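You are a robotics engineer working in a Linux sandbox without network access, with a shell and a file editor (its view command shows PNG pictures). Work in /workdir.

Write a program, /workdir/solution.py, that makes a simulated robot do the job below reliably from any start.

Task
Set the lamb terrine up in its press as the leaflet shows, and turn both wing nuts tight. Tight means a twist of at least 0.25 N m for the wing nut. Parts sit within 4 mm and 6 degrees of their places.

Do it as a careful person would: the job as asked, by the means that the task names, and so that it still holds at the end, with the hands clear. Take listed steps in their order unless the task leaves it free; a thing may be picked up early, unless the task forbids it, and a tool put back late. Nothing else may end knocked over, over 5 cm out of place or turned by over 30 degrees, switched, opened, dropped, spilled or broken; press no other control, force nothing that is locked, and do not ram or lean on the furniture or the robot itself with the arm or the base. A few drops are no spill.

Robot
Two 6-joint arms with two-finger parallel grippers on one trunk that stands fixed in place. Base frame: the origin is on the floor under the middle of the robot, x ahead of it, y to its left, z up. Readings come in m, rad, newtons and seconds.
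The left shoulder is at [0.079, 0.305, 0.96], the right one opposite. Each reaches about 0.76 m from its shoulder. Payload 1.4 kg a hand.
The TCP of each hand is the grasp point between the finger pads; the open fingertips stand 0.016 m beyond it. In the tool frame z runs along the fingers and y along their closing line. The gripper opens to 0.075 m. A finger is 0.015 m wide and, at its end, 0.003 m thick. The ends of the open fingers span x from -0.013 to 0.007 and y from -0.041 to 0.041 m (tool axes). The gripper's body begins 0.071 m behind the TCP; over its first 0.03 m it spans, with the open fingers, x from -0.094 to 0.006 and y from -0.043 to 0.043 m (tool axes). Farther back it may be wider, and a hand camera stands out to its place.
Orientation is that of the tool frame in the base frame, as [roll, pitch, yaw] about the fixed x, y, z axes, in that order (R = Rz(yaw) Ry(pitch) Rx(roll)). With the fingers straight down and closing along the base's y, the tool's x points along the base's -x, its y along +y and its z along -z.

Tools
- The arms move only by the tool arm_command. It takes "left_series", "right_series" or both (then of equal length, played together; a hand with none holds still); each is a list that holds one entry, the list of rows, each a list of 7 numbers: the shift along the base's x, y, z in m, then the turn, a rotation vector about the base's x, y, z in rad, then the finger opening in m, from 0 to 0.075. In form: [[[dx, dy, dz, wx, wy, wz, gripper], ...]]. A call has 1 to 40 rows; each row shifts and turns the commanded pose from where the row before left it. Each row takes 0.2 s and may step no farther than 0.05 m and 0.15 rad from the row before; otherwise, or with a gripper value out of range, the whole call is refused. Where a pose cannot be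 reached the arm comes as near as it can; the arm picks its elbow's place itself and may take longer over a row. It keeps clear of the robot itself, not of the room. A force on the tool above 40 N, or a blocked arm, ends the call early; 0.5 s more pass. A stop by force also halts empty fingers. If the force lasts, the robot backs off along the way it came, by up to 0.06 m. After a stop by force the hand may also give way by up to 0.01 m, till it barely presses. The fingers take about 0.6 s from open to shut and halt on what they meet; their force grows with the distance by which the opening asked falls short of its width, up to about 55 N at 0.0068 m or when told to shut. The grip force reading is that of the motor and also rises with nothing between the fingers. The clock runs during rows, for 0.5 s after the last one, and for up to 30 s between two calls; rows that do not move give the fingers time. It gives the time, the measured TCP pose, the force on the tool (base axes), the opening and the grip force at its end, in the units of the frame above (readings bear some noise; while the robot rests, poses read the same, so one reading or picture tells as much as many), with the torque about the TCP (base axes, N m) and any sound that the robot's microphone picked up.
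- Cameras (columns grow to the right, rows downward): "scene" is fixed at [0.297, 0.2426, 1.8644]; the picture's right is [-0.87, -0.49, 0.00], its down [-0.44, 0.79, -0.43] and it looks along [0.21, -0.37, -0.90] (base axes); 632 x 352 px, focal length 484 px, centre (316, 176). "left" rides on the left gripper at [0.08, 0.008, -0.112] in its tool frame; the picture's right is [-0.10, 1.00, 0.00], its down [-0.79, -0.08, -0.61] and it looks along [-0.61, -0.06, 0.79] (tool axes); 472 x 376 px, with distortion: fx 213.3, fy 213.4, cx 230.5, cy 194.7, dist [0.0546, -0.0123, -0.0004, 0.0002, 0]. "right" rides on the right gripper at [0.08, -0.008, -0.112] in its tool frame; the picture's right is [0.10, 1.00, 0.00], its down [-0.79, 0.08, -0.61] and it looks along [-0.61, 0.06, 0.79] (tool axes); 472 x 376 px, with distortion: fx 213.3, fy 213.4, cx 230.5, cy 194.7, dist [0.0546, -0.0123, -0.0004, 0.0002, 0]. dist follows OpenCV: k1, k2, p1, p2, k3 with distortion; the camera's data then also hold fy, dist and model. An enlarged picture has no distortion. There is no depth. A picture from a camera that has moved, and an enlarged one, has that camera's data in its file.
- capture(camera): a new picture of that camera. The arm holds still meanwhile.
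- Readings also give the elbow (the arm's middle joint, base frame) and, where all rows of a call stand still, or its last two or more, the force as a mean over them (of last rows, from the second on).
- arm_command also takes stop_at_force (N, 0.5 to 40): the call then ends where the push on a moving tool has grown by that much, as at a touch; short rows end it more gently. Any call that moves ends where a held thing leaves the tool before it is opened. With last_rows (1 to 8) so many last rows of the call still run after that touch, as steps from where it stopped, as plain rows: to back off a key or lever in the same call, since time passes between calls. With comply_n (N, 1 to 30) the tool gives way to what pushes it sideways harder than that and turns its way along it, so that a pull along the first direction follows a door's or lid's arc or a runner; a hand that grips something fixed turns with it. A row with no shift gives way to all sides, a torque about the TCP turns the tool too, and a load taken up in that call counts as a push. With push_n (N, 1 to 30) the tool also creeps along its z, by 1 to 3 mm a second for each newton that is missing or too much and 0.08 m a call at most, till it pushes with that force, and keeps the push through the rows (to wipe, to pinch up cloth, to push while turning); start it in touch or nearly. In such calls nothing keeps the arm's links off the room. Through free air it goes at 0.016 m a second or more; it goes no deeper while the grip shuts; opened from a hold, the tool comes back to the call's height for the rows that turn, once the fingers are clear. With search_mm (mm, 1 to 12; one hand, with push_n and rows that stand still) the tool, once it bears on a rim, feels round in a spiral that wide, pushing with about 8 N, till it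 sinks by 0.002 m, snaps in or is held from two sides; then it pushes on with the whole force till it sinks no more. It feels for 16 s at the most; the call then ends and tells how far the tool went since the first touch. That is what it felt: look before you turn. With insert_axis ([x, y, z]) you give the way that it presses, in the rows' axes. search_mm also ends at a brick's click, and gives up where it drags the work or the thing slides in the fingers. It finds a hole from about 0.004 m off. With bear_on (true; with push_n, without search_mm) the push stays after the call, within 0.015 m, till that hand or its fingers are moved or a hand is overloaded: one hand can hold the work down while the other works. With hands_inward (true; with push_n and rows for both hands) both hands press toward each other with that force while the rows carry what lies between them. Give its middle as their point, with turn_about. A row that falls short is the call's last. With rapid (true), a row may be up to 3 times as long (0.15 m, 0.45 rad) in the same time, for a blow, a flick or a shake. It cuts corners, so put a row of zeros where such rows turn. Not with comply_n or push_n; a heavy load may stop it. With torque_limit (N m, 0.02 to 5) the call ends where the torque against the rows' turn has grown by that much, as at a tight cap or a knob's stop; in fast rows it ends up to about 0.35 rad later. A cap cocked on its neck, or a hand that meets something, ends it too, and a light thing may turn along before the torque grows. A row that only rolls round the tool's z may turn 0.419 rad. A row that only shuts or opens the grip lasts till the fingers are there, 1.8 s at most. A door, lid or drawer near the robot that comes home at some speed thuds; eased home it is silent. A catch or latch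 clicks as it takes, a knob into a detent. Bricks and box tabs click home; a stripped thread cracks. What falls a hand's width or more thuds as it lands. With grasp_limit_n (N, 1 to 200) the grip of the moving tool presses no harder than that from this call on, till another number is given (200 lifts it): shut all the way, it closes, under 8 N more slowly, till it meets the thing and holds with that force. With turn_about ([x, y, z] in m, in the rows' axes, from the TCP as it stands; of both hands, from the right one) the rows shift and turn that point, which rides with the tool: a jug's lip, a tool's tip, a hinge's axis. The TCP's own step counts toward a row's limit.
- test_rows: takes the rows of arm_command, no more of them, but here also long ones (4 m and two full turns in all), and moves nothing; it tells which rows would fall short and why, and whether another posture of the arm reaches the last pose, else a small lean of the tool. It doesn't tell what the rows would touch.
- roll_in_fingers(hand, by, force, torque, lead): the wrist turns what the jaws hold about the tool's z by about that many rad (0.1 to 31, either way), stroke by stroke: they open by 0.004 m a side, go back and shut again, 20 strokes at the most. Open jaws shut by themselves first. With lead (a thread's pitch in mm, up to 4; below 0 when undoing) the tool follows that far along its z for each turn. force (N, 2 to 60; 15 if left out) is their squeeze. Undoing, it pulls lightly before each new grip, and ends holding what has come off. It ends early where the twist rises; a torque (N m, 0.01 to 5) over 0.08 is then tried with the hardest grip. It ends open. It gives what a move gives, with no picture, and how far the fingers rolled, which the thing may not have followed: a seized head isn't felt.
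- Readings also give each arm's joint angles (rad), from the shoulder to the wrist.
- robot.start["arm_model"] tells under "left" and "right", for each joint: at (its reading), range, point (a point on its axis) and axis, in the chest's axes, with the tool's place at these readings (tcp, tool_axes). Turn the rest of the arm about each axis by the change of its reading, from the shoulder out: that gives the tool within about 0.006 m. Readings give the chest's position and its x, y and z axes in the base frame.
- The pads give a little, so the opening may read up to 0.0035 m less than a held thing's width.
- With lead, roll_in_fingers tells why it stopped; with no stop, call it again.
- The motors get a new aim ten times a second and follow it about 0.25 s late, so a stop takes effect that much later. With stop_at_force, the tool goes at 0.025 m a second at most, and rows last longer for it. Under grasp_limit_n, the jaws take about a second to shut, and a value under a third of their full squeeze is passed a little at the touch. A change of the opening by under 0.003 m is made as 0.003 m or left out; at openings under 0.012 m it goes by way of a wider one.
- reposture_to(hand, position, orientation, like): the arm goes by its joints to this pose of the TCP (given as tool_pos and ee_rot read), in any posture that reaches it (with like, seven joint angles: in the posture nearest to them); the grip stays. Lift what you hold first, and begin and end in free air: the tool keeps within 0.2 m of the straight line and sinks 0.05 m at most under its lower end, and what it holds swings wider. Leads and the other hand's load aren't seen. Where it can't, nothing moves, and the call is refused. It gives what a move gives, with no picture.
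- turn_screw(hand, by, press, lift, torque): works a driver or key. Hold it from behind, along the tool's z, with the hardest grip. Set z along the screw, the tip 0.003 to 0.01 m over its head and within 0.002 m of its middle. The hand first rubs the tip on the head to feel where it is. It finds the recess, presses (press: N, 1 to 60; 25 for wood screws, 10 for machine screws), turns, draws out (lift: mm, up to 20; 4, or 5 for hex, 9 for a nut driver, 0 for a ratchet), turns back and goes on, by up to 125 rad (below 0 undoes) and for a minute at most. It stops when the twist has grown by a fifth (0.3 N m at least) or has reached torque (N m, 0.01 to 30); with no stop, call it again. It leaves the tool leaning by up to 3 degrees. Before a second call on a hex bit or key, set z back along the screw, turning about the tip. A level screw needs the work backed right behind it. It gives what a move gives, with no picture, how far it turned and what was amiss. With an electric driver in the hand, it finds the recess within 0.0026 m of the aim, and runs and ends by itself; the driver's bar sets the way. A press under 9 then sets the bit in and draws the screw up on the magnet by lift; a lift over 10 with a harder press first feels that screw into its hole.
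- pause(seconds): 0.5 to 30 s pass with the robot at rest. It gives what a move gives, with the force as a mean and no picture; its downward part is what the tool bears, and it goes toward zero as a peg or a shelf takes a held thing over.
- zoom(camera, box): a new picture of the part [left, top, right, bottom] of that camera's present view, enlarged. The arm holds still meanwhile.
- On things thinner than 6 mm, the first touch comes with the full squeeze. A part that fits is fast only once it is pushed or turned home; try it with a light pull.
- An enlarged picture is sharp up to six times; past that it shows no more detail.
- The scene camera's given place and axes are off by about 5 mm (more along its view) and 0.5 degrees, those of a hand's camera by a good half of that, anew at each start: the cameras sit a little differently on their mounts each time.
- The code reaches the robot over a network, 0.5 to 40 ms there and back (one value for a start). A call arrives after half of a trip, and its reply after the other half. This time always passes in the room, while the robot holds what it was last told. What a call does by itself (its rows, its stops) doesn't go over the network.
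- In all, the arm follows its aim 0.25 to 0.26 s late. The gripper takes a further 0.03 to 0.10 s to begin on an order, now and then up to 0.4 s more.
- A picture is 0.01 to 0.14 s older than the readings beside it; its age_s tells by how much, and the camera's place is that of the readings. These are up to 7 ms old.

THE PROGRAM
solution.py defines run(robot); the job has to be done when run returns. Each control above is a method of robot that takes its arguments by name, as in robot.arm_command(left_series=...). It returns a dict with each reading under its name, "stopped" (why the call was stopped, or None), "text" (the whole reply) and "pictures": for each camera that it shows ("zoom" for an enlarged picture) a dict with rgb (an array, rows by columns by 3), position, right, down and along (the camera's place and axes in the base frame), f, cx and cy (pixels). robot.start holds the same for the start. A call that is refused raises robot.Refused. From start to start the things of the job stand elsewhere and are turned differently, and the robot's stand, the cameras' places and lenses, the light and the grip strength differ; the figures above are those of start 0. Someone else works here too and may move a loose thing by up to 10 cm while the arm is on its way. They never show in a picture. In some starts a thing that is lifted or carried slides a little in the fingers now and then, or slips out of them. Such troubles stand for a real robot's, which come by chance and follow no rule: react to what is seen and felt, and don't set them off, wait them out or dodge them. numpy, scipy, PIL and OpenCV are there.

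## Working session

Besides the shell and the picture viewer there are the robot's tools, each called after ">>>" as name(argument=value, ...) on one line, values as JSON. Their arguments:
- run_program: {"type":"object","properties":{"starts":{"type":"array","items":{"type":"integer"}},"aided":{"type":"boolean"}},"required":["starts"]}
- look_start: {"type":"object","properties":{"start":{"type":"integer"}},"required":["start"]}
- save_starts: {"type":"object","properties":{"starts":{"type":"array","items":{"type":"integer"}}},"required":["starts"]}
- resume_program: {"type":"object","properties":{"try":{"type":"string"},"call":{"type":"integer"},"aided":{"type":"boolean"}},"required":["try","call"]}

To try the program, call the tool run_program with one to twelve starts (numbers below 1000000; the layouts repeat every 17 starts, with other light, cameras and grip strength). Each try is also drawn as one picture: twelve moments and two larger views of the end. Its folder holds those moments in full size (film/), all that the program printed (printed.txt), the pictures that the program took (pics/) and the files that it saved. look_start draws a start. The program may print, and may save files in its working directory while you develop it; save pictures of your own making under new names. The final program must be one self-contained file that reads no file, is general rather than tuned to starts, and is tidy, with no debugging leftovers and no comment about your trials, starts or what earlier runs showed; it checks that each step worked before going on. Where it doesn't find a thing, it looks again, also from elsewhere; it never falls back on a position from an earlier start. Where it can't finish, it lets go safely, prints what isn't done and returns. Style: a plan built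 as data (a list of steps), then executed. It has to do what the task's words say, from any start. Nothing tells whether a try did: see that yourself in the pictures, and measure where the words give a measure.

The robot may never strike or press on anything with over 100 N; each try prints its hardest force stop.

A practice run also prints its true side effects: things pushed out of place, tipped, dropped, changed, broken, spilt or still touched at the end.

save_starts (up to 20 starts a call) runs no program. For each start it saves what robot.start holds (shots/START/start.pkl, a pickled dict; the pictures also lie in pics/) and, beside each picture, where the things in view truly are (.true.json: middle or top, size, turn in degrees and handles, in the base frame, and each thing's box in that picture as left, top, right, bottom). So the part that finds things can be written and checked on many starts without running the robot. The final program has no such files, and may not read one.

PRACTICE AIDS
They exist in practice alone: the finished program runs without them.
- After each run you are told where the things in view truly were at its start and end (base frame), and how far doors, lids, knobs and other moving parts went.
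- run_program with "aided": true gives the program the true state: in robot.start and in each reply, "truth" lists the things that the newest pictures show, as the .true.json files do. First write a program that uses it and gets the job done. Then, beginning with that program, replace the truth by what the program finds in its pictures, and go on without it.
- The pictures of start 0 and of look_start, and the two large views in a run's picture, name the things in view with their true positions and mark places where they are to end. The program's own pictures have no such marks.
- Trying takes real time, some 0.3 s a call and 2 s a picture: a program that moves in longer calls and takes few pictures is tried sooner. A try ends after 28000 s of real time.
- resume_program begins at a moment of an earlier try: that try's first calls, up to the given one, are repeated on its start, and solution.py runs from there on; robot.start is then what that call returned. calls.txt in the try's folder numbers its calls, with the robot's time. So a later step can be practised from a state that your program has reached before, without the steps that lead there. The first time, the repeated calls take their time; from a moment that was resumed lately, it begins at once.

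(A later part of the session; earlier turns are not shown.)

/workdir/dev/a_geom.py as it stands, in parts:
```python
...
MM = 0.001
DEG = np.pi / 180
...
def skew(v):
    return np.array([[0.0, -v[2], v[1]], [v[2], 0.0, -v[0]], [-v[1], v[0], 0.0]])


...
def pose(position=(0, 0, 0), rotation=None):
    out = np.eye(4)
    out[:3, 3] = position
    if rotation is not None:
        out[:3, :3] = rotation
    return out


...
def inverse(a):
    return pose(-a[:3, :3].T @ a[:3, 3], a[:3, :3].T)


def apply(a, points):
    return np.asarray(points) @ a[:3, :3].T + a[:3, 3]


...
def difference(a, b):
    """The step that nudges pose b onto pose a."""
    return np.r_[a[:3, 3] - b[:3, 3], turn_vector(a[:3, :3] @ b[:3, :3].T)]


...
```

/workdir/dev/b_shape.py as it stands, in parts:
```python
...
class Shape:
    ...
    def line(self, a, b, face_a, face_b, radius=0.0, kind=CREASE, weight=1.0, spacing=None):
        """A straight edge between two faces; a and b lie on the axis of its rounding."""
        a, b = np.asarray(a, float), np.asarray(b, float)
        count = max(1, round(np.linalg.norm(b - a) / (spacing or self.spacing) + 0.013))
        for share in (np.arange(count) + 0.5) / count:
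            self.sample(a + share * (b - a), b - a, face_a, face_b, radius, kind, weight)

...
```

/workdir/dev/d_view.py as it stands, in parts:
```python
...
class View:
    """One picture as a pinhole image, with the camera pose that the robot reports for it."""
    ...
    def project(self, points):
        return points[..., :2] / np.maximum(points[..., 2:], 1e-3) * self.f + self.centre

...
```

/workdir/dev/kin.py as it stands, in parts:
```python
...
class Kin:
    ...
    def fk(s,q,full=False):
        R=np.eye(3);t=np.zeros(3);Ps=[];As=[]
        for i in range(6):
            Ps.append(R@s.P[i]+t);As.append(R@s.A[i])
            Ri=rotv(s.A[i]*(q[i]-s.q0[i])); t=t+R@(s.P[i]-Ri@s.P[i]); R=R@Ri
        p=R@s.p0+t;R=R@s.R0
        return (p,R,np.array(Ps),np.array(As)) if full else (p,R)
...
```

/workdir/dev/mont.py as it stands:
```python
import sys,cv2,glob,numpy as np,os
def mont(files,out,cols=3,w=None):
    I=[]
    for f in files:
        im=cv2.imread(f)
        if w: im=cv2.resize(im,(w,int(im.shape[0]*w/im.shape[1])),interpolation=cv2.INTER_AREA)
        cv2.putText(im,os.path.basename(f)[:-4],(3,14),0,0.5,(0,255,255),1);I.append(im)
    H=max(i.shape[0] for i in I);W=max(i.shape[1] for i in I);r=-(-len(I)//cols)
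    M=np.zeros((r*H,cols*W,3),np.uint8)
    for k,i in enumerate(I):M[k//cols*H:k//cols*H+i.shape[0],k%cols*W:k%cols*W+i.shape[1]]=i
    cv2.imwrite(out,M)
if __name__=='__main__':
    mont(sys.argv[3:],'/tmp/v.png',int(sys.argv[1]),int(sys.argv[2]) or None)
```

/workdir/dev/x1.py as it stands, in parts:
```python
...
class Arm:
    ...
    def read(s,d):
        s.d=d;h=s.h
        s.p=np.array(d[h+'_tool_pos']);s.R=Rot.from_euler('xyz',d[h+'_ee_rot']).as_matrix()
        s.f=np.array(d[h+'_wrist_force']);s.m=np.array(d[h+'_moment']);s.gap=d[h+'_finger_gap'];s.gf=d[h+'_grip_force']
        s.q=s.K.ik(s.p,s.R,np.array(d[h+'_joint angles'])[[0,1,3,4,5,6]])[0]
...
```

View /tmp/v.png

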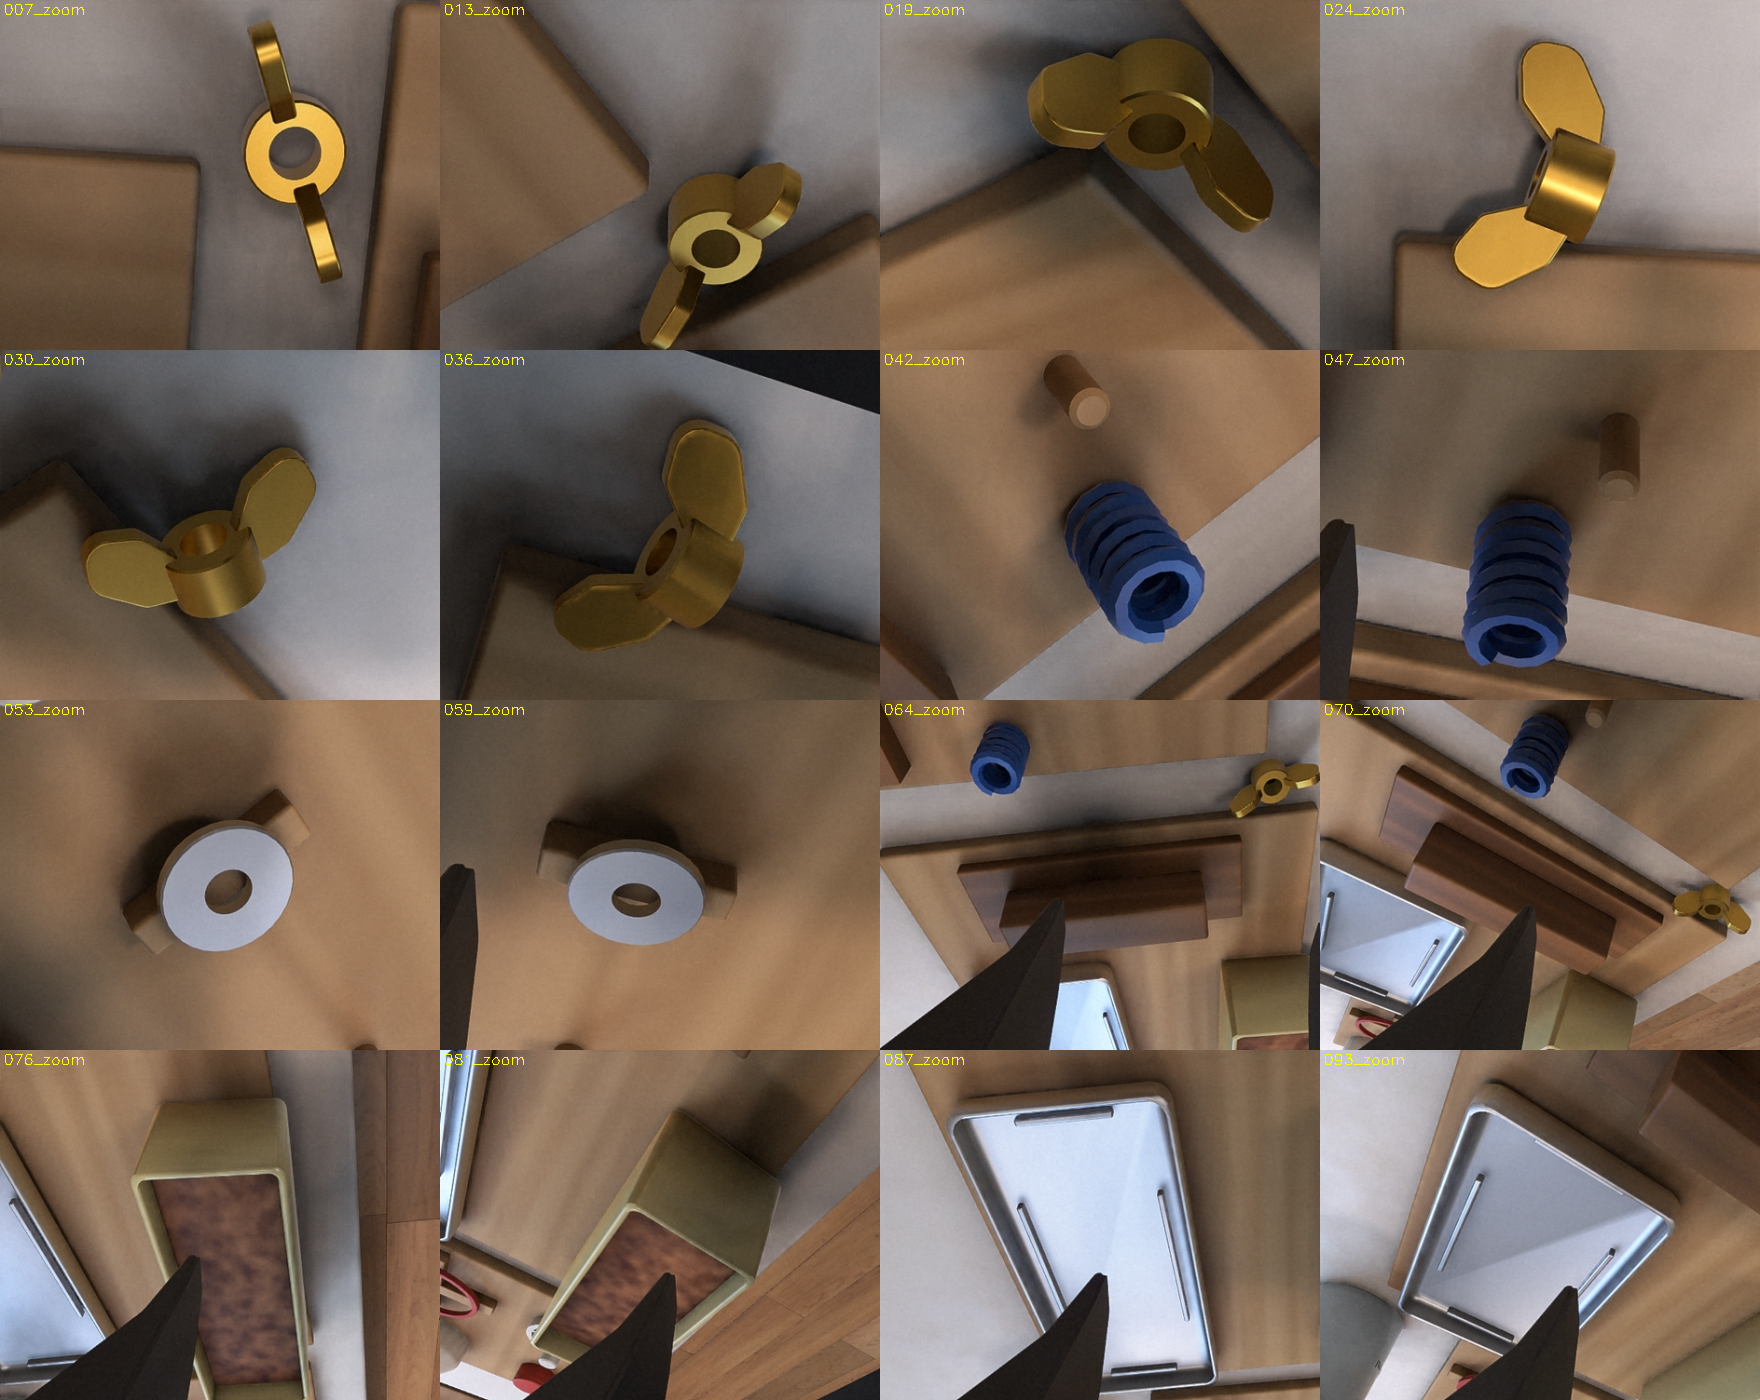

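```bash
cd /workdir; python - <<'E'
import pickle,numpy as np
np.set_printoptions(precision=4,suppress=True,linewidth=170)
import sys;sys.path.insert(0,'dev')
from kin import *
for st in (0,9):
  d=pickle.load(open(f'shots/{st}/start.pkl','rb'))
  for h in('left','right'):
    m=d['arm_model'][h];K=Kin(m,np.array([0,0,.96]))
    p,R,Ps,As=K.fk(np.array([0,0,np.pi/2,np.pi/2,np.pi/2,0]),True)
    print(st,h,'tcp',p,R.ravel());print(np.c_[Ps,As,K.lim]) if st==0 or h=='left' else 0
print([k for k in d]);print({k:v for k,v in d['pictures']['left'].items() if k!='rgb'})
for st in range(17):
  d=pickle.load(open(f'shots/{st}/start.pkl','rb'));print(st,d['chest position'],np.array(d['chest axes']).ravel()[[1,2,5]],d['pictures']['left']['rgb'].shape,d['pictures']['left']['f'],end=' | ')
E
```

```text
0 left tcp [0.281  0.3001 1.0437] [-1.     -0.0001  0.0001 -0.0001  1.      0.0001 -0.0001  0.0001 -1.    ]
[[ 0.06    0.3     0.9191  0.      0.     -1.     -2.5831  3.0194]
 [ 0.08    0.3     0.96   -0.0001  1.      0.     -1.5359  2.0595]
 [ 0.08    0.3     1.224  -0.0001  1.      0.      0.0349  3.0543]
 [ 0.3249  0.3     1.284  -0.0001  1.     -0.     -1.5359  1.5359]
 [ 0.3645  0.3     1.2099  1.      0.0001  0.      0.0349  3.1067]
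 [ 0.325   0.3     1.1747 -0.0001 -0.0001  1.     -2.0595  2.0595]]
0 right tcp [ 0.281  -0.3     1.0436] [-1.      0.0001 -0.0001  0.0001  1.      0.      0.0001  0.     -1.    ]
[[ 0.06   -0.3     0.9191  0.      0.      1.     -2.5831  3.0194]
 [ 0.08   -0.3     0.96    0.0001  1.      0.     -1.5359  2.0595]
 [ 0.0801 -0.3     1.224   0.0001  1.     -0.      0.0349  3.0543]
 [ 0.325  -0.3     1.284   0.0001  1.      0.     -1.5359  1.5359]
 [ 0.3645 -0.3     1.2099 -1.      0.      0.0002  0.0349  3.1067]
 [ 0.325  -0.3     1.1747 -0.0001  0.     -1.     -2.0595  2.0595]]
9 left tcp [0.2809 0.3    1.0437] [-1.     -0.0001 -0.0001 -0.0001  1.     -0.0001  0.0001 -0.0001 -1.    ]
[[ 0.06    0.3     0.9191  0.      0.     -1.     -2.5831  3.0194]
 [ 0.08    0.3     0.96    0.0001  1.      0.     -1.5359  2.0595]
 [ 0.08    0.3     1.224   0.0001  1.     -0.      0.0349  3.0543]
 [ 0.3249  0.2999  1.284   0.0001  1.     -0.     -1.5359  1.5359]
 [ 0.3645  0.3     1.2099  1.     -0.0001 -0.0001  0.0349  3.1067]
 [ 0.325   0.3     1.1747  0.0001  0.0001  1.     -2.0595  2.0595]]
9 right tcp [ 0.281  -0.3     1.0437] [-1.      0.0001 -0.0001  0.0001  1.     -0.0001  0.0001 -0.0001 -1.    ]
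['stopped', 'text', 't', 'left_tool_pos', 'left_ee_rot', 'left_wrist_force', 'left_moment', 'left_finger_gap', 'left_grip_force', 'left_joint angles', 'left_elbow', 'right_tool_pos', 'right_ee_rot', 'right_wrist_force', 'right_moment', 'right_finger_gap', 'right_grip_force', 'right_joint angles', 'right_elbow', 'chest position', 'chest axes', 'pictures', 'arm_model']
{'position': array([0.1951, 0.4512, 1.0675]), 'right': array([0.0966, 0.9953, 0.0084]), 'down': array([ 0.7901, -0.0817,  0.6076]), 'along': array([ 0.6054, -0.0521, -0.7942]), 'f': 213.3, 'cx': 230.5, 'cy': 194.7, 'fy': 213.4, 'dist': array([ 0.0546, -0.0123, -0.0004,  0.0002,  0.    ]), 'model': 'radial', 'age_s': 0.03}
0 [-0.0001, -0.0, 0.9601] [0. 0. 0.] (376, 472, 3) 213.3 | 1 [0.0001, -0.0001, 0.9601] [0. 0. 0.] (376, 472, 3) 213.3 | 2 [-0.0, -0.0, 0.9598] [0. 0. 0.] (376, 472, 3) 213.3 | 3 [0.0001, 0.0, 0.96] [0. 0. 0.] (376, 472, 3) 213.3 | 4 [-0.0, 0.0001, 0.9601] [0. 0. 0.] (376, 472, 3) 213.3 | 5 [-0.0, 0.0001, 0.9599] [0. 0. 0.] (376, 472, 3) 213.3 | 6 [-0.0001, -0.0, 0.96] [0. 0. 0.] (376, 472, 3) 213.3 | 7 [0.0, 0.0002, 0.9601] [0. 0. 0.] (376, 472, 3) 213.3 | 8 [0.0001, -0.0001, 0.9601] [0. 0. 0.] (376, 472, 3) 213.3 | 9 [-0.0001, 0.0, 0.9599] [0. 0. 0.] (376, 472, 3) 213.3 | 10 [-0.0, 0.0, 0.9598] [0. 0. 0.] (376, 472, 3) 213.3 | 11 [-0.0, 0.0001, 0.96] [0.0004 0.     0.    ] (376, 472, 3) 213.3 | 12 [0.0, 0.0, 0.96] [0. 0. 0.] (376, 472, 3) 213.3 | 13 [-0.0001, 0.0, 0.9599] [0. 0. 0.] (376, 472, 3) 213.3 | 14 [0.0, -0.0001, 0.96] [0.0004 0.     0.    ] (376, 472, 3) 213.3 | 15 [0.0, -0.0001, 0.96] [0. 0. 0.] (376, 472, 3) 213.3 | 16 [0.0, -0.0, 0.9599] [0.0004 0.     0.    ] (376, 472, 3) 213.3 | 
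```

```bash
cd /workdir/dev; cat > cal4.py <<'E'
exec(open('/workdir/dev/a_geom.py').read());from kin import Kin
import pickle
np.set_printoptions(precision=2,suppress=True,linewidth=190)
V=pickle.load(open('/tmp/cal_out.pkl','rb'))
def lever(K,q):
    p,R,Ps,As=K.fk(q,True)
    hand=p+R@[-0.03,0,-0.12]
    masses=[(0.9,(Ps[1]+Ps[2])/2,1),(0.9,(Ps[2]+Ps[3])/2,2),(0.4,Ps[3],2),(0.4,Ps[5],4),(0.9,hand,5)]
    tau=np.array([sum(m*np.cross(c-Ps[i],[0,0,-9.81])@As[i] for m,c,k in masses if k>=i) for i in range(6)])
    return tau,np.vstack([np.cross(As,p-Ps).T,As.T])
for feats in('oh','ohg','ohgb','ohgs','ohgsb','ohgl','ohgsl'):
  print('==',feats)
  for si,st in enumerate((10,7)):
    am=pickle.load(open(f'/tmp/cal{st}.pkl','rb'))[2];log=pickle.load(open(f'/workdir/runs/006_start{st}/log.pkl','rb'))['log']
    for h in('right','left'):
        K=Kin(am[h],np.array([0,0,.96]));W=[v for v in V if v[0]==si and v[1]['h']==h]
        mv=[l for l in log if l['k']=='move' and l['h']==h];dirs={};state=np.zeros(6);qp=mv[0]['q0']
        for l in mv: state=np.clip(state+(l['q']-qp)/0.01,-1,1);qp=l['q'];dirs[tuple(l['q'].round(6))]=state.copy()
        A=[];B=[];C_=[];M=[]
        for s,l,rep,C,iv in W:
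            tool=pose(l['p'],l['R']);tau,J=lever(K,l['q']);toc=np.eye(6);toc[:3,3:]=-skew(rep[:3,3]-l['p'])
            cols=[toc@J*.03,np.kron(np.eye(2),rep[:3,:3])*np.r_[[.003]*3,[.006]*3]]
            if'g'in feats:cols.append(toc@J*tau*.02)
            if's'in feats:cols.append(toc@J*np.tanh(tau/.1)*.01)
            if'b'in feats:cols.append(toc@J*dirs[tuple(l['q'].round(6))]*.01)
            if'l'in feats:cols.append(toc@J*(l['q']-[0,.3,1.5,1,1.57,0])*.01)
            A.append(np.hstack(cols));B.append(difference(C,rep));C_.append(iv+np.diag([.0003**2]*3+[.002**2]*3));M.append(np.linalg.inv(toc))
        H=np.eye(A[0].shape[1]);g=0
        for a,b,c in zip(A,B,C_):w=np.linalg.inv(c);H=H+a.T@w@a;g=g+a.T@w@b
        x=np.linalg.solve(H,g);r=np.array([m@(b-a@x) for a,b,m in zip(A,B,M)])*np.r_[[1000]*3,[1/DEG]*3]
        print(st,h[0],'rms',1.48*np.median(abs(r),0),'x',x if feats in('ohgsb',) else '')
E
python cal4.py
```

```text
== oh
10 r rms [1.22 2.27 1.56 0.2  0.19 0.15] x 
10 l rms [0.63 1.45 0.67 0.22 0.14 0.2 ] x 
7 r rms [1.09 1.37 1.29 0.18 0.21 0.18] x 
7 l rms [0.62 0.81 1.16 0.21 0.26 0.21] x 
== ohg
10 r rms [0.97 2.08 0.79 0.19 0.24 0.16] x 
10 l rms [0.62 1.42 0.71 0.17 0.13 0.21] x 
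7 r rms [0.77 1.29 1.21 0.15 0.15 0.17] x 
7 l rms [0.63 1.   0.65 0.19 0.15 0.19] x 
== ohgb
10 r rms [0.93 1.68 0.79 0.16 0.22 0.14] x 
10 l rms [0.31 0.63 0.5  0.14 0.1  0.1 ] x 
7 r rms [0.75 0.85 1.11 0.15 0.14 0.13] x 
7 l rms [0.48 0.78 0.71 0.18 0.14 0.08] x 
== ohgs
10 r rms [0.99 2.07 0.8  0.19 0.24 0.15] x 
10 l rms [0.57 1.42 0.73 0.16 0.12 0.2 ] x 
7 r rms [0.78 1.29 1.2  0.15 0.14 0.17] x 
7 l rms [0.64 0.98 0.65 0.19 0.14 0.18] x 
== ohgsb
10 r rms [0.96 1.63 0.81 0.16 0.22 0.14] x [ 0.17  1.   -1.34  0.74  1.01  0.37  0.29  0.83 -2.02 -0.18 -0.09 -0.    0.   -0.07  0.19  0.2  -0.13 -0.34  0.    0.33 -0.45  0.08  0.04 -0.04 -0.3   0.01  0.03 -0.04 -0.08 -0.07]
10 l rms [0.32 0.61 0.46 0.15 0.1  0.11] x [-0.03  0.16 -0.73  0.56  0.09  0.22  0.18 -0.1  -1.36  1.11  0.68  0.35  0.    0.02  0.1   0.04  0.63  0.    0.    0.05 -0.24  0.23  0.02 -0.1  -0.29 -0.05  0.04 -0.   -0.05 -0.01]
7 r rms [0.71 0.85 1.11 0.14 0.12 0.13] x [-0.68 -0.74  0.25 -0.48 -1.26  1.49 -0.49  0.03 -0.41 -0.83 -0.68  0.15  0.    0.07  0.08  0.11  0.81  0.06  0.   -0.25  0.08  0.24  0.05  0.02 -0.15 -0.13 -0.01 -0.05 -0.01 -0.08]
7 l rms [0.49 0.79 0.71 0.17 0.13 0.08] x [ 0.2  -1.28  1.09 -0.95  0.19  0.2  -0.72 -0.11 -1.62  0.06 -0.34  0.01  0.    0.12 -0.08  0.27  0.38  0.08  0.   -0.43  0.36  0.06  0.2   0.08 -0.16 -0.05 -0.02  0.01 -0.04 -0.07]
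== ohgl
10 r rms [0.58 1.16 0.64 0.13 0.25 0.23] x 
10 l rms [0.56 1.12 0.59 0.15 0.1  0.17] x 
7 r rms [0.78 1.25 1.23 0.14 0.12 0.16] x 
7 l rms [0.61 1.   0.7  0.21 0.15 0.2 ] x 
== ohgsl
10 r rms [0.61 1.16 0.63 0.15 0.25 0.21] x 
10 l rms [0.55 1.13 0.58 0.14 0.09 0.17] x 
7 r rms [0.7  1.23 1.23 0.13 0.13 0.17] x 
7 l rms [0.59 1.01 0.68 0.21 0.13 0.19] x 
```

```bash
cd /workdir/dev; cat > cal5.py <<'E'
exec(open('/workdir/dev/cal4.py').read().split('for feats')[0])
import matplotlib
E
python -c "import matplotlib" 2>&1 | tail -1; cat > cal5.py <<'E'
exec(open('/workdir/dev/cal4.py').read().split('for feats')[0])
im=np.full((4*230,6*300,3),255,np.uint8);r=0
for st in(10,7):
    D=pickle.load(open(f'/workdir/runs/006_start{st}/log.pkl','rb'))
    for h in('right','left'):
        K=Kin(D['start']['arm_model'][h],np.array([0,0,.96]));mv=[l for l in D['log'] if l['k']=='move' and l['h']==h]
        for j in range(6):
            cx,cy=j*300+150,r*230+115;cv2.line(im,(cx-140,cy),(cx+140,cy),(180,)*3);cv2.line(im,(cx,cy-110),(cx,cy+110),(180,)*3)
            for k in(-1,1):cv2.line(im,(cx-140,cy+k*50),(cx+140,cy+k*50),(225,)*3)
            for l in mv:
                d=(l['qc']-l['q0'])[j];e=(l['q']-l['qc'])[j]
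                cv2.circle(im,(int(cx+28*np.arcsinh(d/.01)),int(cy-np.clip(e*5000,-110,110))),2,(200,0,0),-1)
        r+=1
cv2.imwrite('/tmp/v.png',im)
E
python cal5.py
```

```text
ModuleNotFoundError: No module named 'matplotlib'
```

View /tmp/v.png

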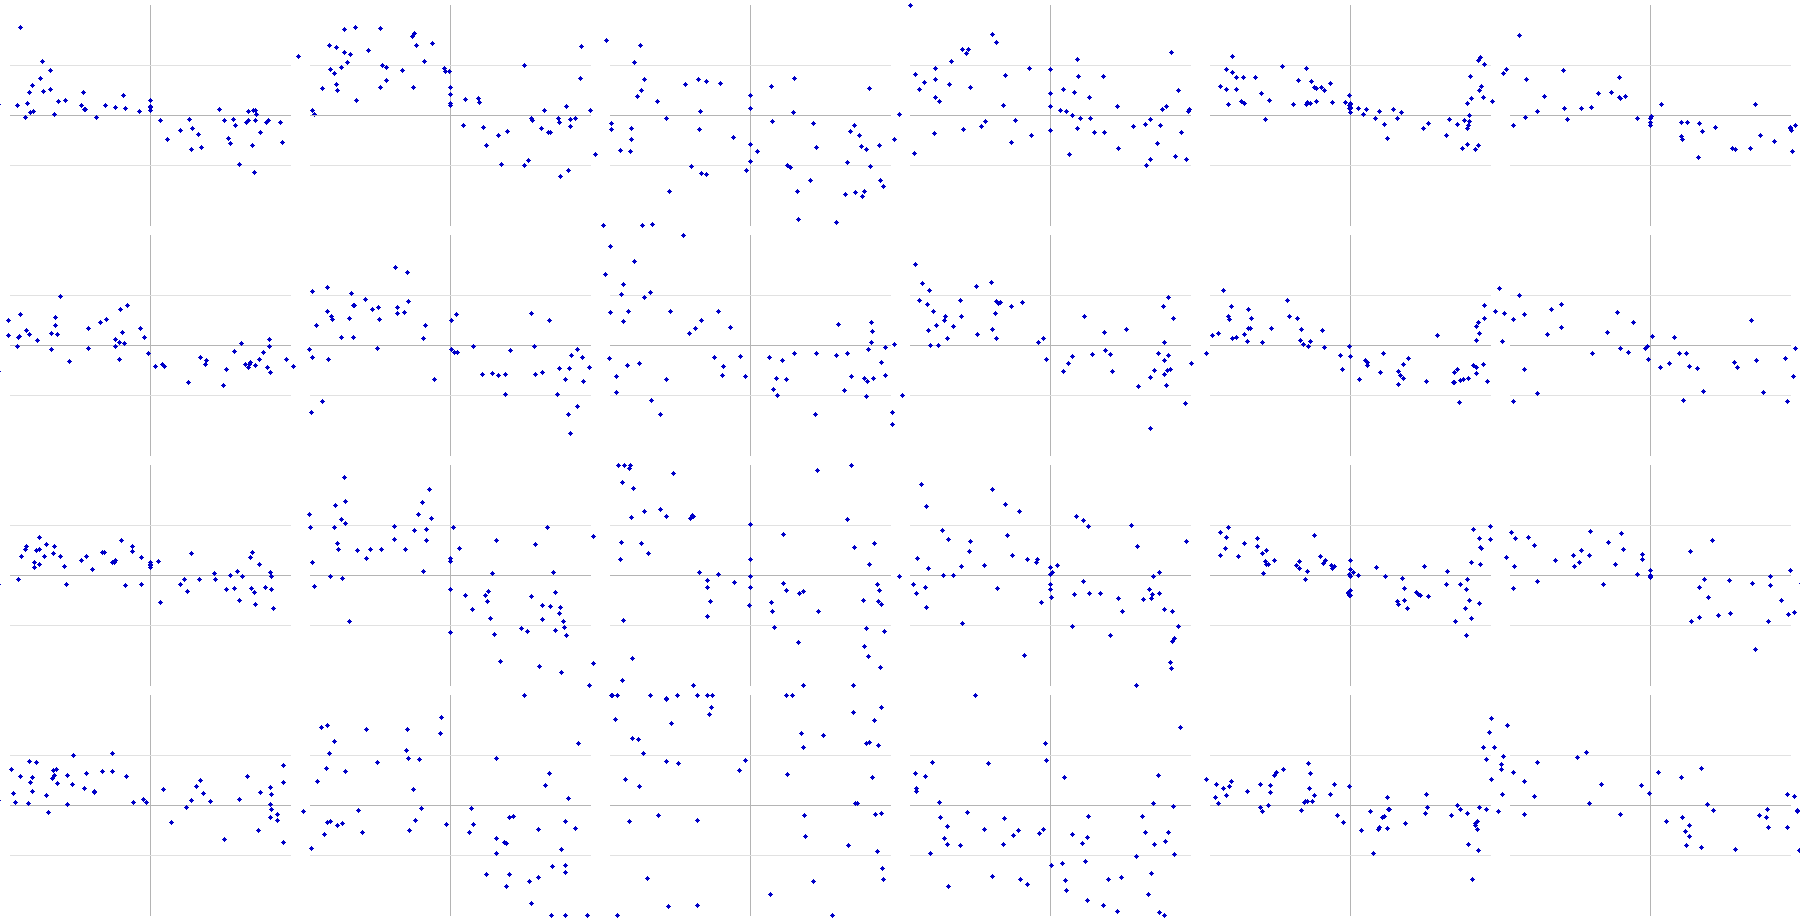

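```bash
cd /workdir
python - <<'E'
import json,numpy as np
for s in range(17):
    T=json.load(open(f'shots/{s}/pics/000_scene.true.json'))['things']
    g=lambda n:[t for t in T if t['name']==n]
    w=g('thick washer');X0=w[0]['centre'][0];Y0=max(t['centre'][1] for t in w)+0.035
    b=g('press base')[0];c=np.array(b['centre'][:2]);a=np.radians(b['yaw']);d=np.array([np.cos(a),np.sin(a)])*.11;d*=np.sign(d[1])
    rel=lambda t:'(%.0f,%.0f,%d)'%((t['centre'][0]-X0)*1e3,(t['centre'][1]-Y0)*1e3,t['tilt'])
    print(s,'X0 %.3f Y0 %.3f'%(X0,Y0),'base',c,'L %.2f R %.2f'%(np.linalg.norm(c+d-[.06,.3]),np.linalg.norm(c-d-[.06,-.3])),'spr',*map(rel,g('press spring')),'nut',*map(rel,g('wing nut')),'mould',rel(g('terrine mould')[0]),'plate',rel(g('pressing plate')[0]))
E
```

```text
0 X0 0.515 Y0 -0.275 base [ 0.739 -0.085] L 0.75 R 0.67 spr (110,136,0) (-15,61,0) nut (-102,146,90) (-73,-123,90) mould (-41,312,0) plate (0,198,0)
1 X0 0.411 Y0 -0.221 base [ 0.621 -0.027] L 0.60 R 0.59 spr (12,50,0) (94,219,0) nut (-52,5,90) (-12,-133,90) mould (-62,344,0) plate (1,199,0)
2 X0 0.415 Y0 -0.175 base [ 0.625 -0.158] L 0.67 R 0.56 spr (-14,155,62) (0,30,0) nut (-108,5,87) (-43,-10,90) mould (-60,345,0) plate (0,199,0)
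3 X0 0.365 Y0 -0.125 base [ 0.571 -0.006] L 0.54 R 0.55 spr (95,211,0) (-16,61,0) nut (-121,127,0) (-50,117,90) mould (-66,348,0) plate (-9,200,0)
4 X0 0.415 Y0 -0.275 base [ 0.639 -0.208] L 0.70 R 0.58 spr (-16,133,0) (28,60,0) nut (-106,-3,87) (-61,-129,90) mould (-60,347,0) plate (-3,199,0)
5 X0 0.380 Y0 -0.177 base [ 0.568 -0.168] L 0.62 R 0.51 spr (10,119,0) (124,168,0) nut (-103,150,0) (-113,-110,91) mould (-102,339,0) plate (-18,199,0)
6 X0 0.529 Y0 -0.174 base [ 0.742 -0.032] L 0.72 R 0.69 spr (11,39,0) (99,109,0) nut (-41,16,90) (-111,-27,92) mould (-62,348,0) plate (-2,201,0)
7 X0 0.465 Y0 -0.125 base [0.684 0.059] L 0.63 R 0.68 spr (117,148,0) (21,90,0) nut (113,-45,90) (-72,93,90) mould (-60,345,0) plate (0,198,0)
8 X0 0.415 Y0 -0.125 base [0.635 0.047] L 0.60 R 0.62 spr (128,19,90) (28,53,0) nut (-38,29,90) (-109,100,89) mould (-88,342,0) plate (-18,194,0)
9 X0 0.515 Y0 -0.125 base [0.752 0.087] L 0.70 R 0.74 spr (19,71,0) (128,74,90) nut (-61,-38,90) (-81,-106,90) mould (-81,342,0) plate (1,189,0)
10 X0 0.419 Y0 -0.179 base [ 0.64  -0.028] L 0.62 R 0.60 spr (11,147,0) (122,140,90) nut (-56,143,92) (-49,14,90) mould (-64,349,0) plate (-4,202,0)
11 X0 0.507 Y0 -0.128 base [0.743 0.072] L 0.70 R 0.72 spr (128,130,0) (125,159,90) nut (-53,93,90) (-107,102,90) mould (-95,342,0) plate (1,203,0)
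12 X0 0.365 Y0 -0.125 base [0.582 0.051] L 0.53 R 0.58 spr (57,148,0) (2,109,0) nut (-72,25,90) (-56,-118,90) mould (-60,345,0) plate (0,198,0)
13 X0 0.415 Y0 -0.125 base [0.63 0.08] L 0.57 R 0.64 spr (97,232,0) (95,151,70) nut (112,7,90) (-48,50,90) mould (-66,351,0) plate (-6,204,0)
14 X0 0.465 Y0 -0.125 base [0.684 0.163] L 0.61 R 0.73 spr (131,83,0) (2,153,66) nut (-39,-115,90) (-80,25,90) mould (-60,345,0) plate (0,198,0)
15 X0 0.465 Y0 -0.284 base [ 0.674 -0.13 ] L 0.70 R 0.61 spr (-10,133,0) (27,53,0) nut (-60,12,90) (-54,-102,90) mould (-54,351,0) plate (9,205,0)
16 X0 0.415 Y0 -0.075 base [0.627 0.118] L 0.57 R 0.65 spr (129,166,90) (64,109,0) nut (-50,90,90) (-113,-103,90) mould (-60,345,0) plate (0,198,0)
```

```bash
cd /workdir/dev; cat > m1.py <<'E'
exec(open('/workdir/dev/a_geom.py').read());exec(open('/workdir/dev/d_view.py').read())
import pickle,json
def ortho(v,C,T,z,w,h,k):
    xs,ys=np.meshgrid((np.arange(int(w*k))+.5)/k-w/2,h/2-(np.arange(int(h*k))+.5)/k)
    P=apply(inverse(C)@T,np.stack([xs*MM,ys*MM,xs*0+z],-1));im=cv2.remap(v.rgb[...,::-1].copy(),v.project(P).astype(np.float32),None,cv2.INTER_CUBIC)
    return im
def grid(im,w,h,k,step):
    o=im.copy()
    for x in np.arange(-20,21)*step:
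        cv2.line(o,(int((x+w/2)*k),0),(int((x+w/2)*k),9999),(255,255,0) if x else (0,0,255),1);cv2.line(o,(0,int((x+h/2)*k)),(9999,int((x+h/2)*k)),(255,255,0) if x else (0,0,255),1)
    return cv2.addWeighted(im,.7,o,.3,0)
if __name__=='__main__':
    V=pickle.load(open('/tmp/cal_out.pkl','rb'));out=[]
    for si,st in enumerate((10,7)):
        res,T,_=pickle.load(open(f'/tmp/cal{st}.pkl','rb'));l,C,_=res[0];v=View(l['pic'])
        im=ortho(v,C,T['base'],.024,280,140,3.2);out.append(grid(cv2.convertScaleAbs(im,alpha=1.7),280,140,3.2,10))
    im=cv2.imread('/workdir/runs/005_start5/pics/024_zoom.png')
    M=cv2.getRotationMatrix2D((268,199),-74,2.3);M[:,2]+=[448-268,330-199];a=cv2.warpAffine(im,M,(896,448),flags=cv2.INTER_CUBIC)
    b=cv2.resize(cv2.imread('/workdir/runs/005_start5/pics/007_zoom.png')[10:320,200:430],None,fx=2.8,fy=2.8,interpolation=cv2.INTER_CUBIC).transpose(1,0,2)[100:548];b=cv2.copyMakeBorder(b,0,0,0,896-b.shape[1],0)
    cv2.imwrite('/tmp/v.png',np.vstack([np.hstack(out),np.hstack([a,b])]))
E
python m1.py; ls ../runs/005_start5/pics/ | tail -22 | grep png | tr '\n' ' '
```

```text
098_right.png 099_zoom.png 103_right.png 104_zoom.png 109_right.png 110_zoom.png 115_left.png 118_left.png 119_zoom.png 121_left.png 122_zoom.png 
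```

View /tmp/v.png

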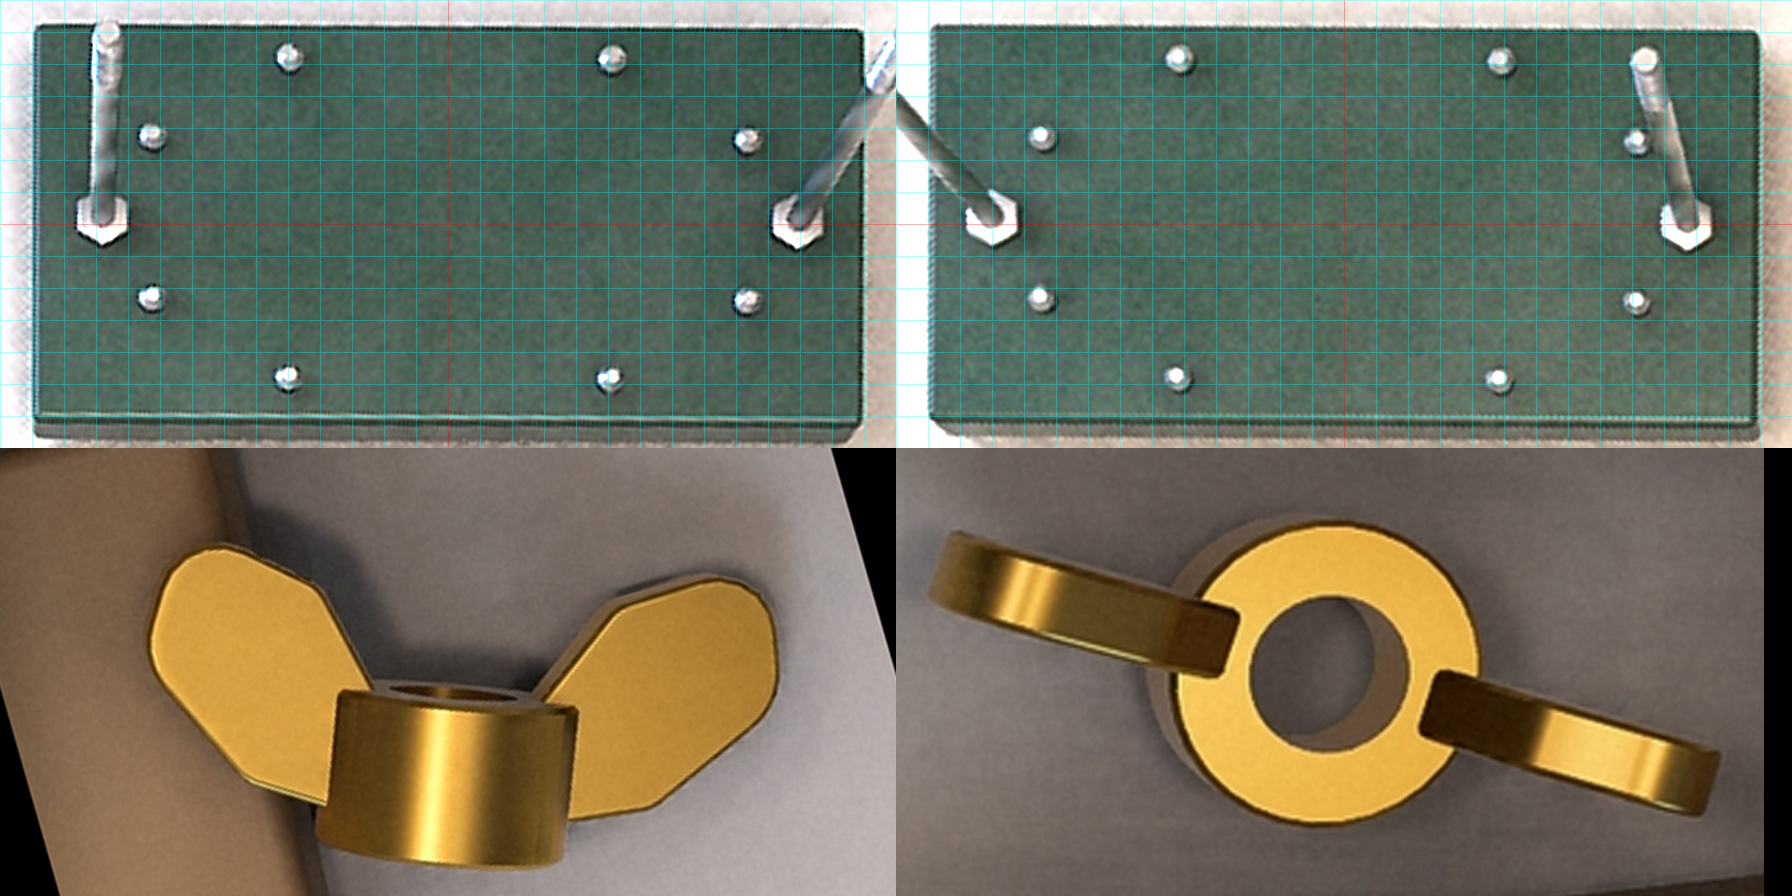

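```bash
cd /workdir; P=runs/005_start5/pics; python dev/mont.py 3 560 $P/099_zoom.png $P/104_zoom.png $P/110_zoom.png $P/109_right.png $P/122_zoom.png $P/119_zoom.png
```

```text
(no output)
```

View /tmp/v.png

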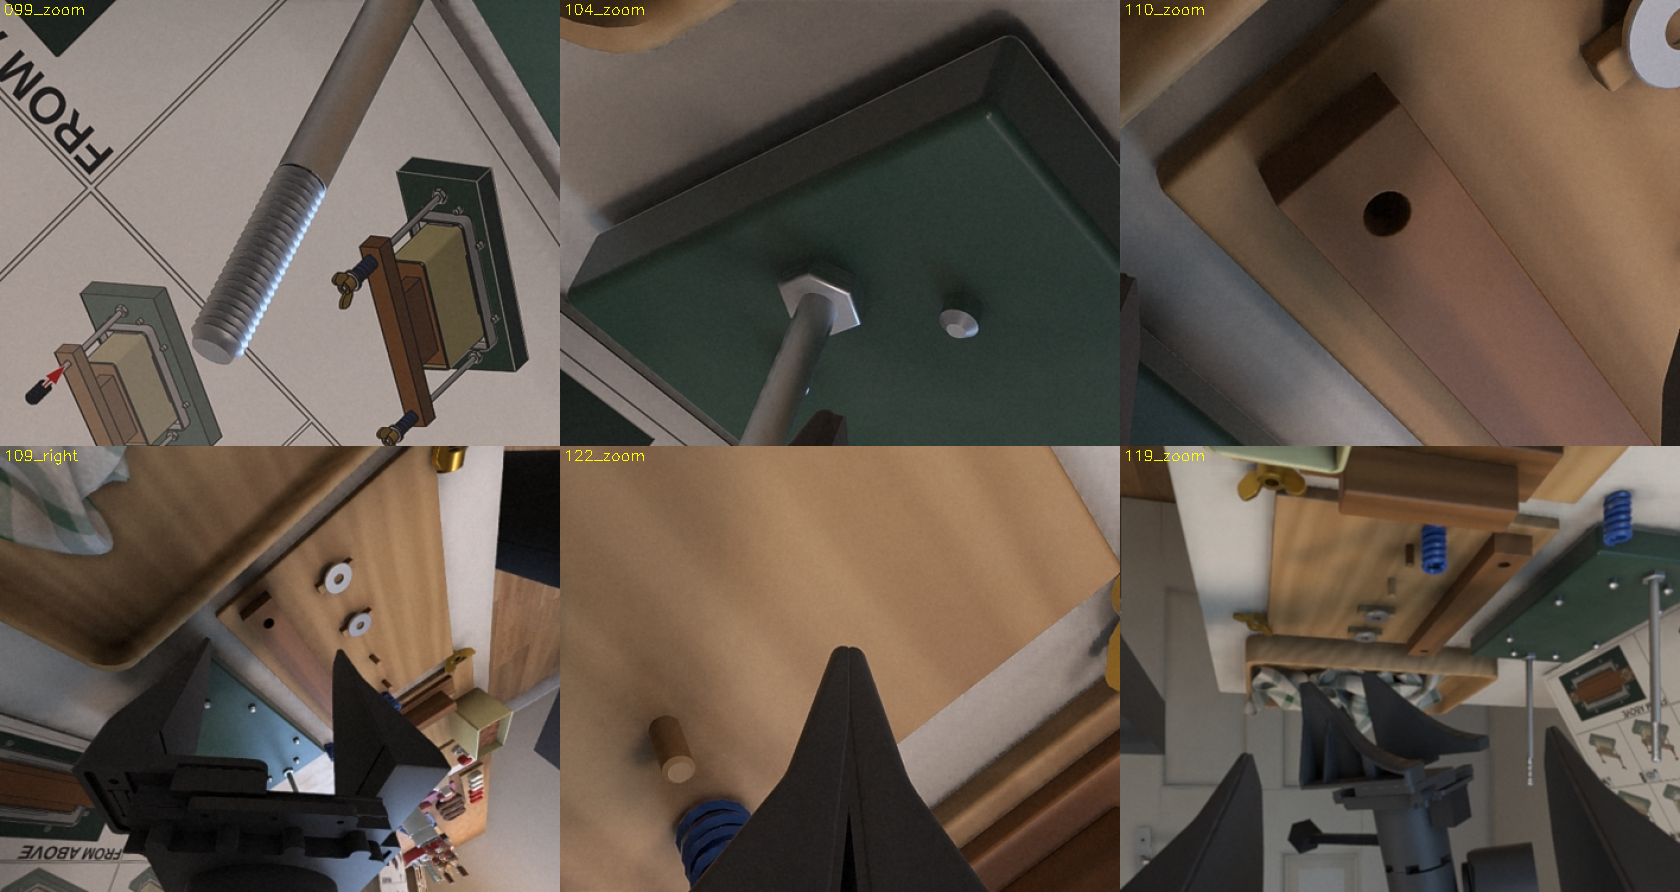

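```bash
cd /workdir/dev; cat > m2.py <<'E'
exec(open('/workdir/dev/a_geom.py').read());exec(open('/workdir/dev/d_view.py').read())
import pickle,json
np.set_printoptions(precision=1,suppress=True,linewidth=190)
def ortho(v,E,x0=0.006,k=6):
    ys,zs=np.meshgrid(np.arange(-75*k,75*k)/k,25-np.arange(0,80*k)/k)
    P=apply(inverse(E),np.stack([ys*0+x0,ys*MM,zs*MM],-1));return cv2.remap(v.rgb[...,::-1].copy(),v.project(P).astype(np.float32),None,cv2.INTER_CUBIC)
acc=[];tips=[]
for st in range(17):
    d=pickle.load(open(f'/workdir/shots/{st}/start.pkl','rb'))
    for h in('left','right'):
        v=View(d['pictures'][h]);E=inverse(pose(d[h+'_tool_pos'],Rotation.from_euler('xyz',d[h+'_ee_rot']).as_matrix()))@v.reported
        acc.append(ortho(v,E))
        if h=='right':Er=E
        if st<2:print(E[:3,3]*1e3,E[:3,:3].ravel()*1e3)
J=json.load(open('/workdir/runs/005_start5/pics/122_zoom.json'));print(J)
im=cv2.imread('/workdir/runs/005_start5/pics/122_zoom.png')
p=dict(rgb=im[...,::-1],f=J.get('f',J.get('focal_px')),cx=J['cx'],cy=J['cy'],position=[0,0,0],right=[1,0,0],down=[0,1,0],along=[0,0,1]);v=View(p)
o=ortho(v,Er);m=np.median(np.array(acc),0).astype(np.uint8)
g=o.mean(2);print([(25-r/6,(np.flatnonzero(g[r,300:600]<50)[[0,-1]]+300)/6-75) for r in range(0,400,24) if (g[r,300:600]<50).any()])
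out=[]
for a in(o,m,acc[3],acc[10]):
    a=cv2.convertScaleAbs(a,alpha=1.6)
    for y in np.arange(-70,71,10):cv2.line(a,(int((y+75)*6),0),(int((y+75)*6),999),(255,255,0),1)
    for z in np.arange(-50,21,10):cv2.line(a,(0,int((25-z)*6)),(999,int((25-z)*6)),(255,255,0) if z else(0,0,255),1)
    out.append(a)
cv2.imwrite('/tmp/v.png',np.vstack([np.hstack(out[:2]),np.hstack(out[2:])]))
E
python m2.py
```

```text
[  79.9    7.2 -111.3] [ -96.7 -788.3 -607.7  995.3  -76.9  -58.6   -0.5 -610.5  792. ]
[  79.7   -7.7 -111.8] [  99.3 -787.5 -608.3  995.1   77.8   61.6   -1.2 -611.4  791.3]
[  80.7    7.6 -111.5] [ -96.5 -786.2 -610.3  995.3  -75.8  -59.9    0.8 -613.2  789.9]
[  79.5   -7.9 -112. ] [  97.5 -786.1 -610.4  995.2   77.6   59.1    0.9 -613.2  789.9]
{'position': [0.3156, -0.2233, 0.9443], 'right': [-0.8095, 0.5028, 0.3032], 'down': [0.5634, 0.5202, 0.6418], 'along': [0.1649, 0.6903, -0.7045], 'f': 1008.3, 'cx': 238.1, 'cy': 304.1, 'age_s': 0.031}
[(13.0, array([-1.7,  2.8])), (9.0, array([-2.3,  3.7])), (5.0, array([-3. , 24.8])), (1.0, array([-3.8, 24.3])), (-3.0, array([-20.8,  20.5])), (-7.0, array([-21.2,  24.8])), (-11.0, array([-19. ,  22.7])), (-15.0, array([-7.7, 19.2])), (-19.0, array([-16.3,  24.8])), (-23.0, array([-16. ,  24.8])), (-27.0, array([-14.7,  24.8])), (-31.0, array([-23.2,  24.8])), (-35.0, array([-25. ,  24.8])), (-39.0, array([-25. ,  24.8]))]
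```

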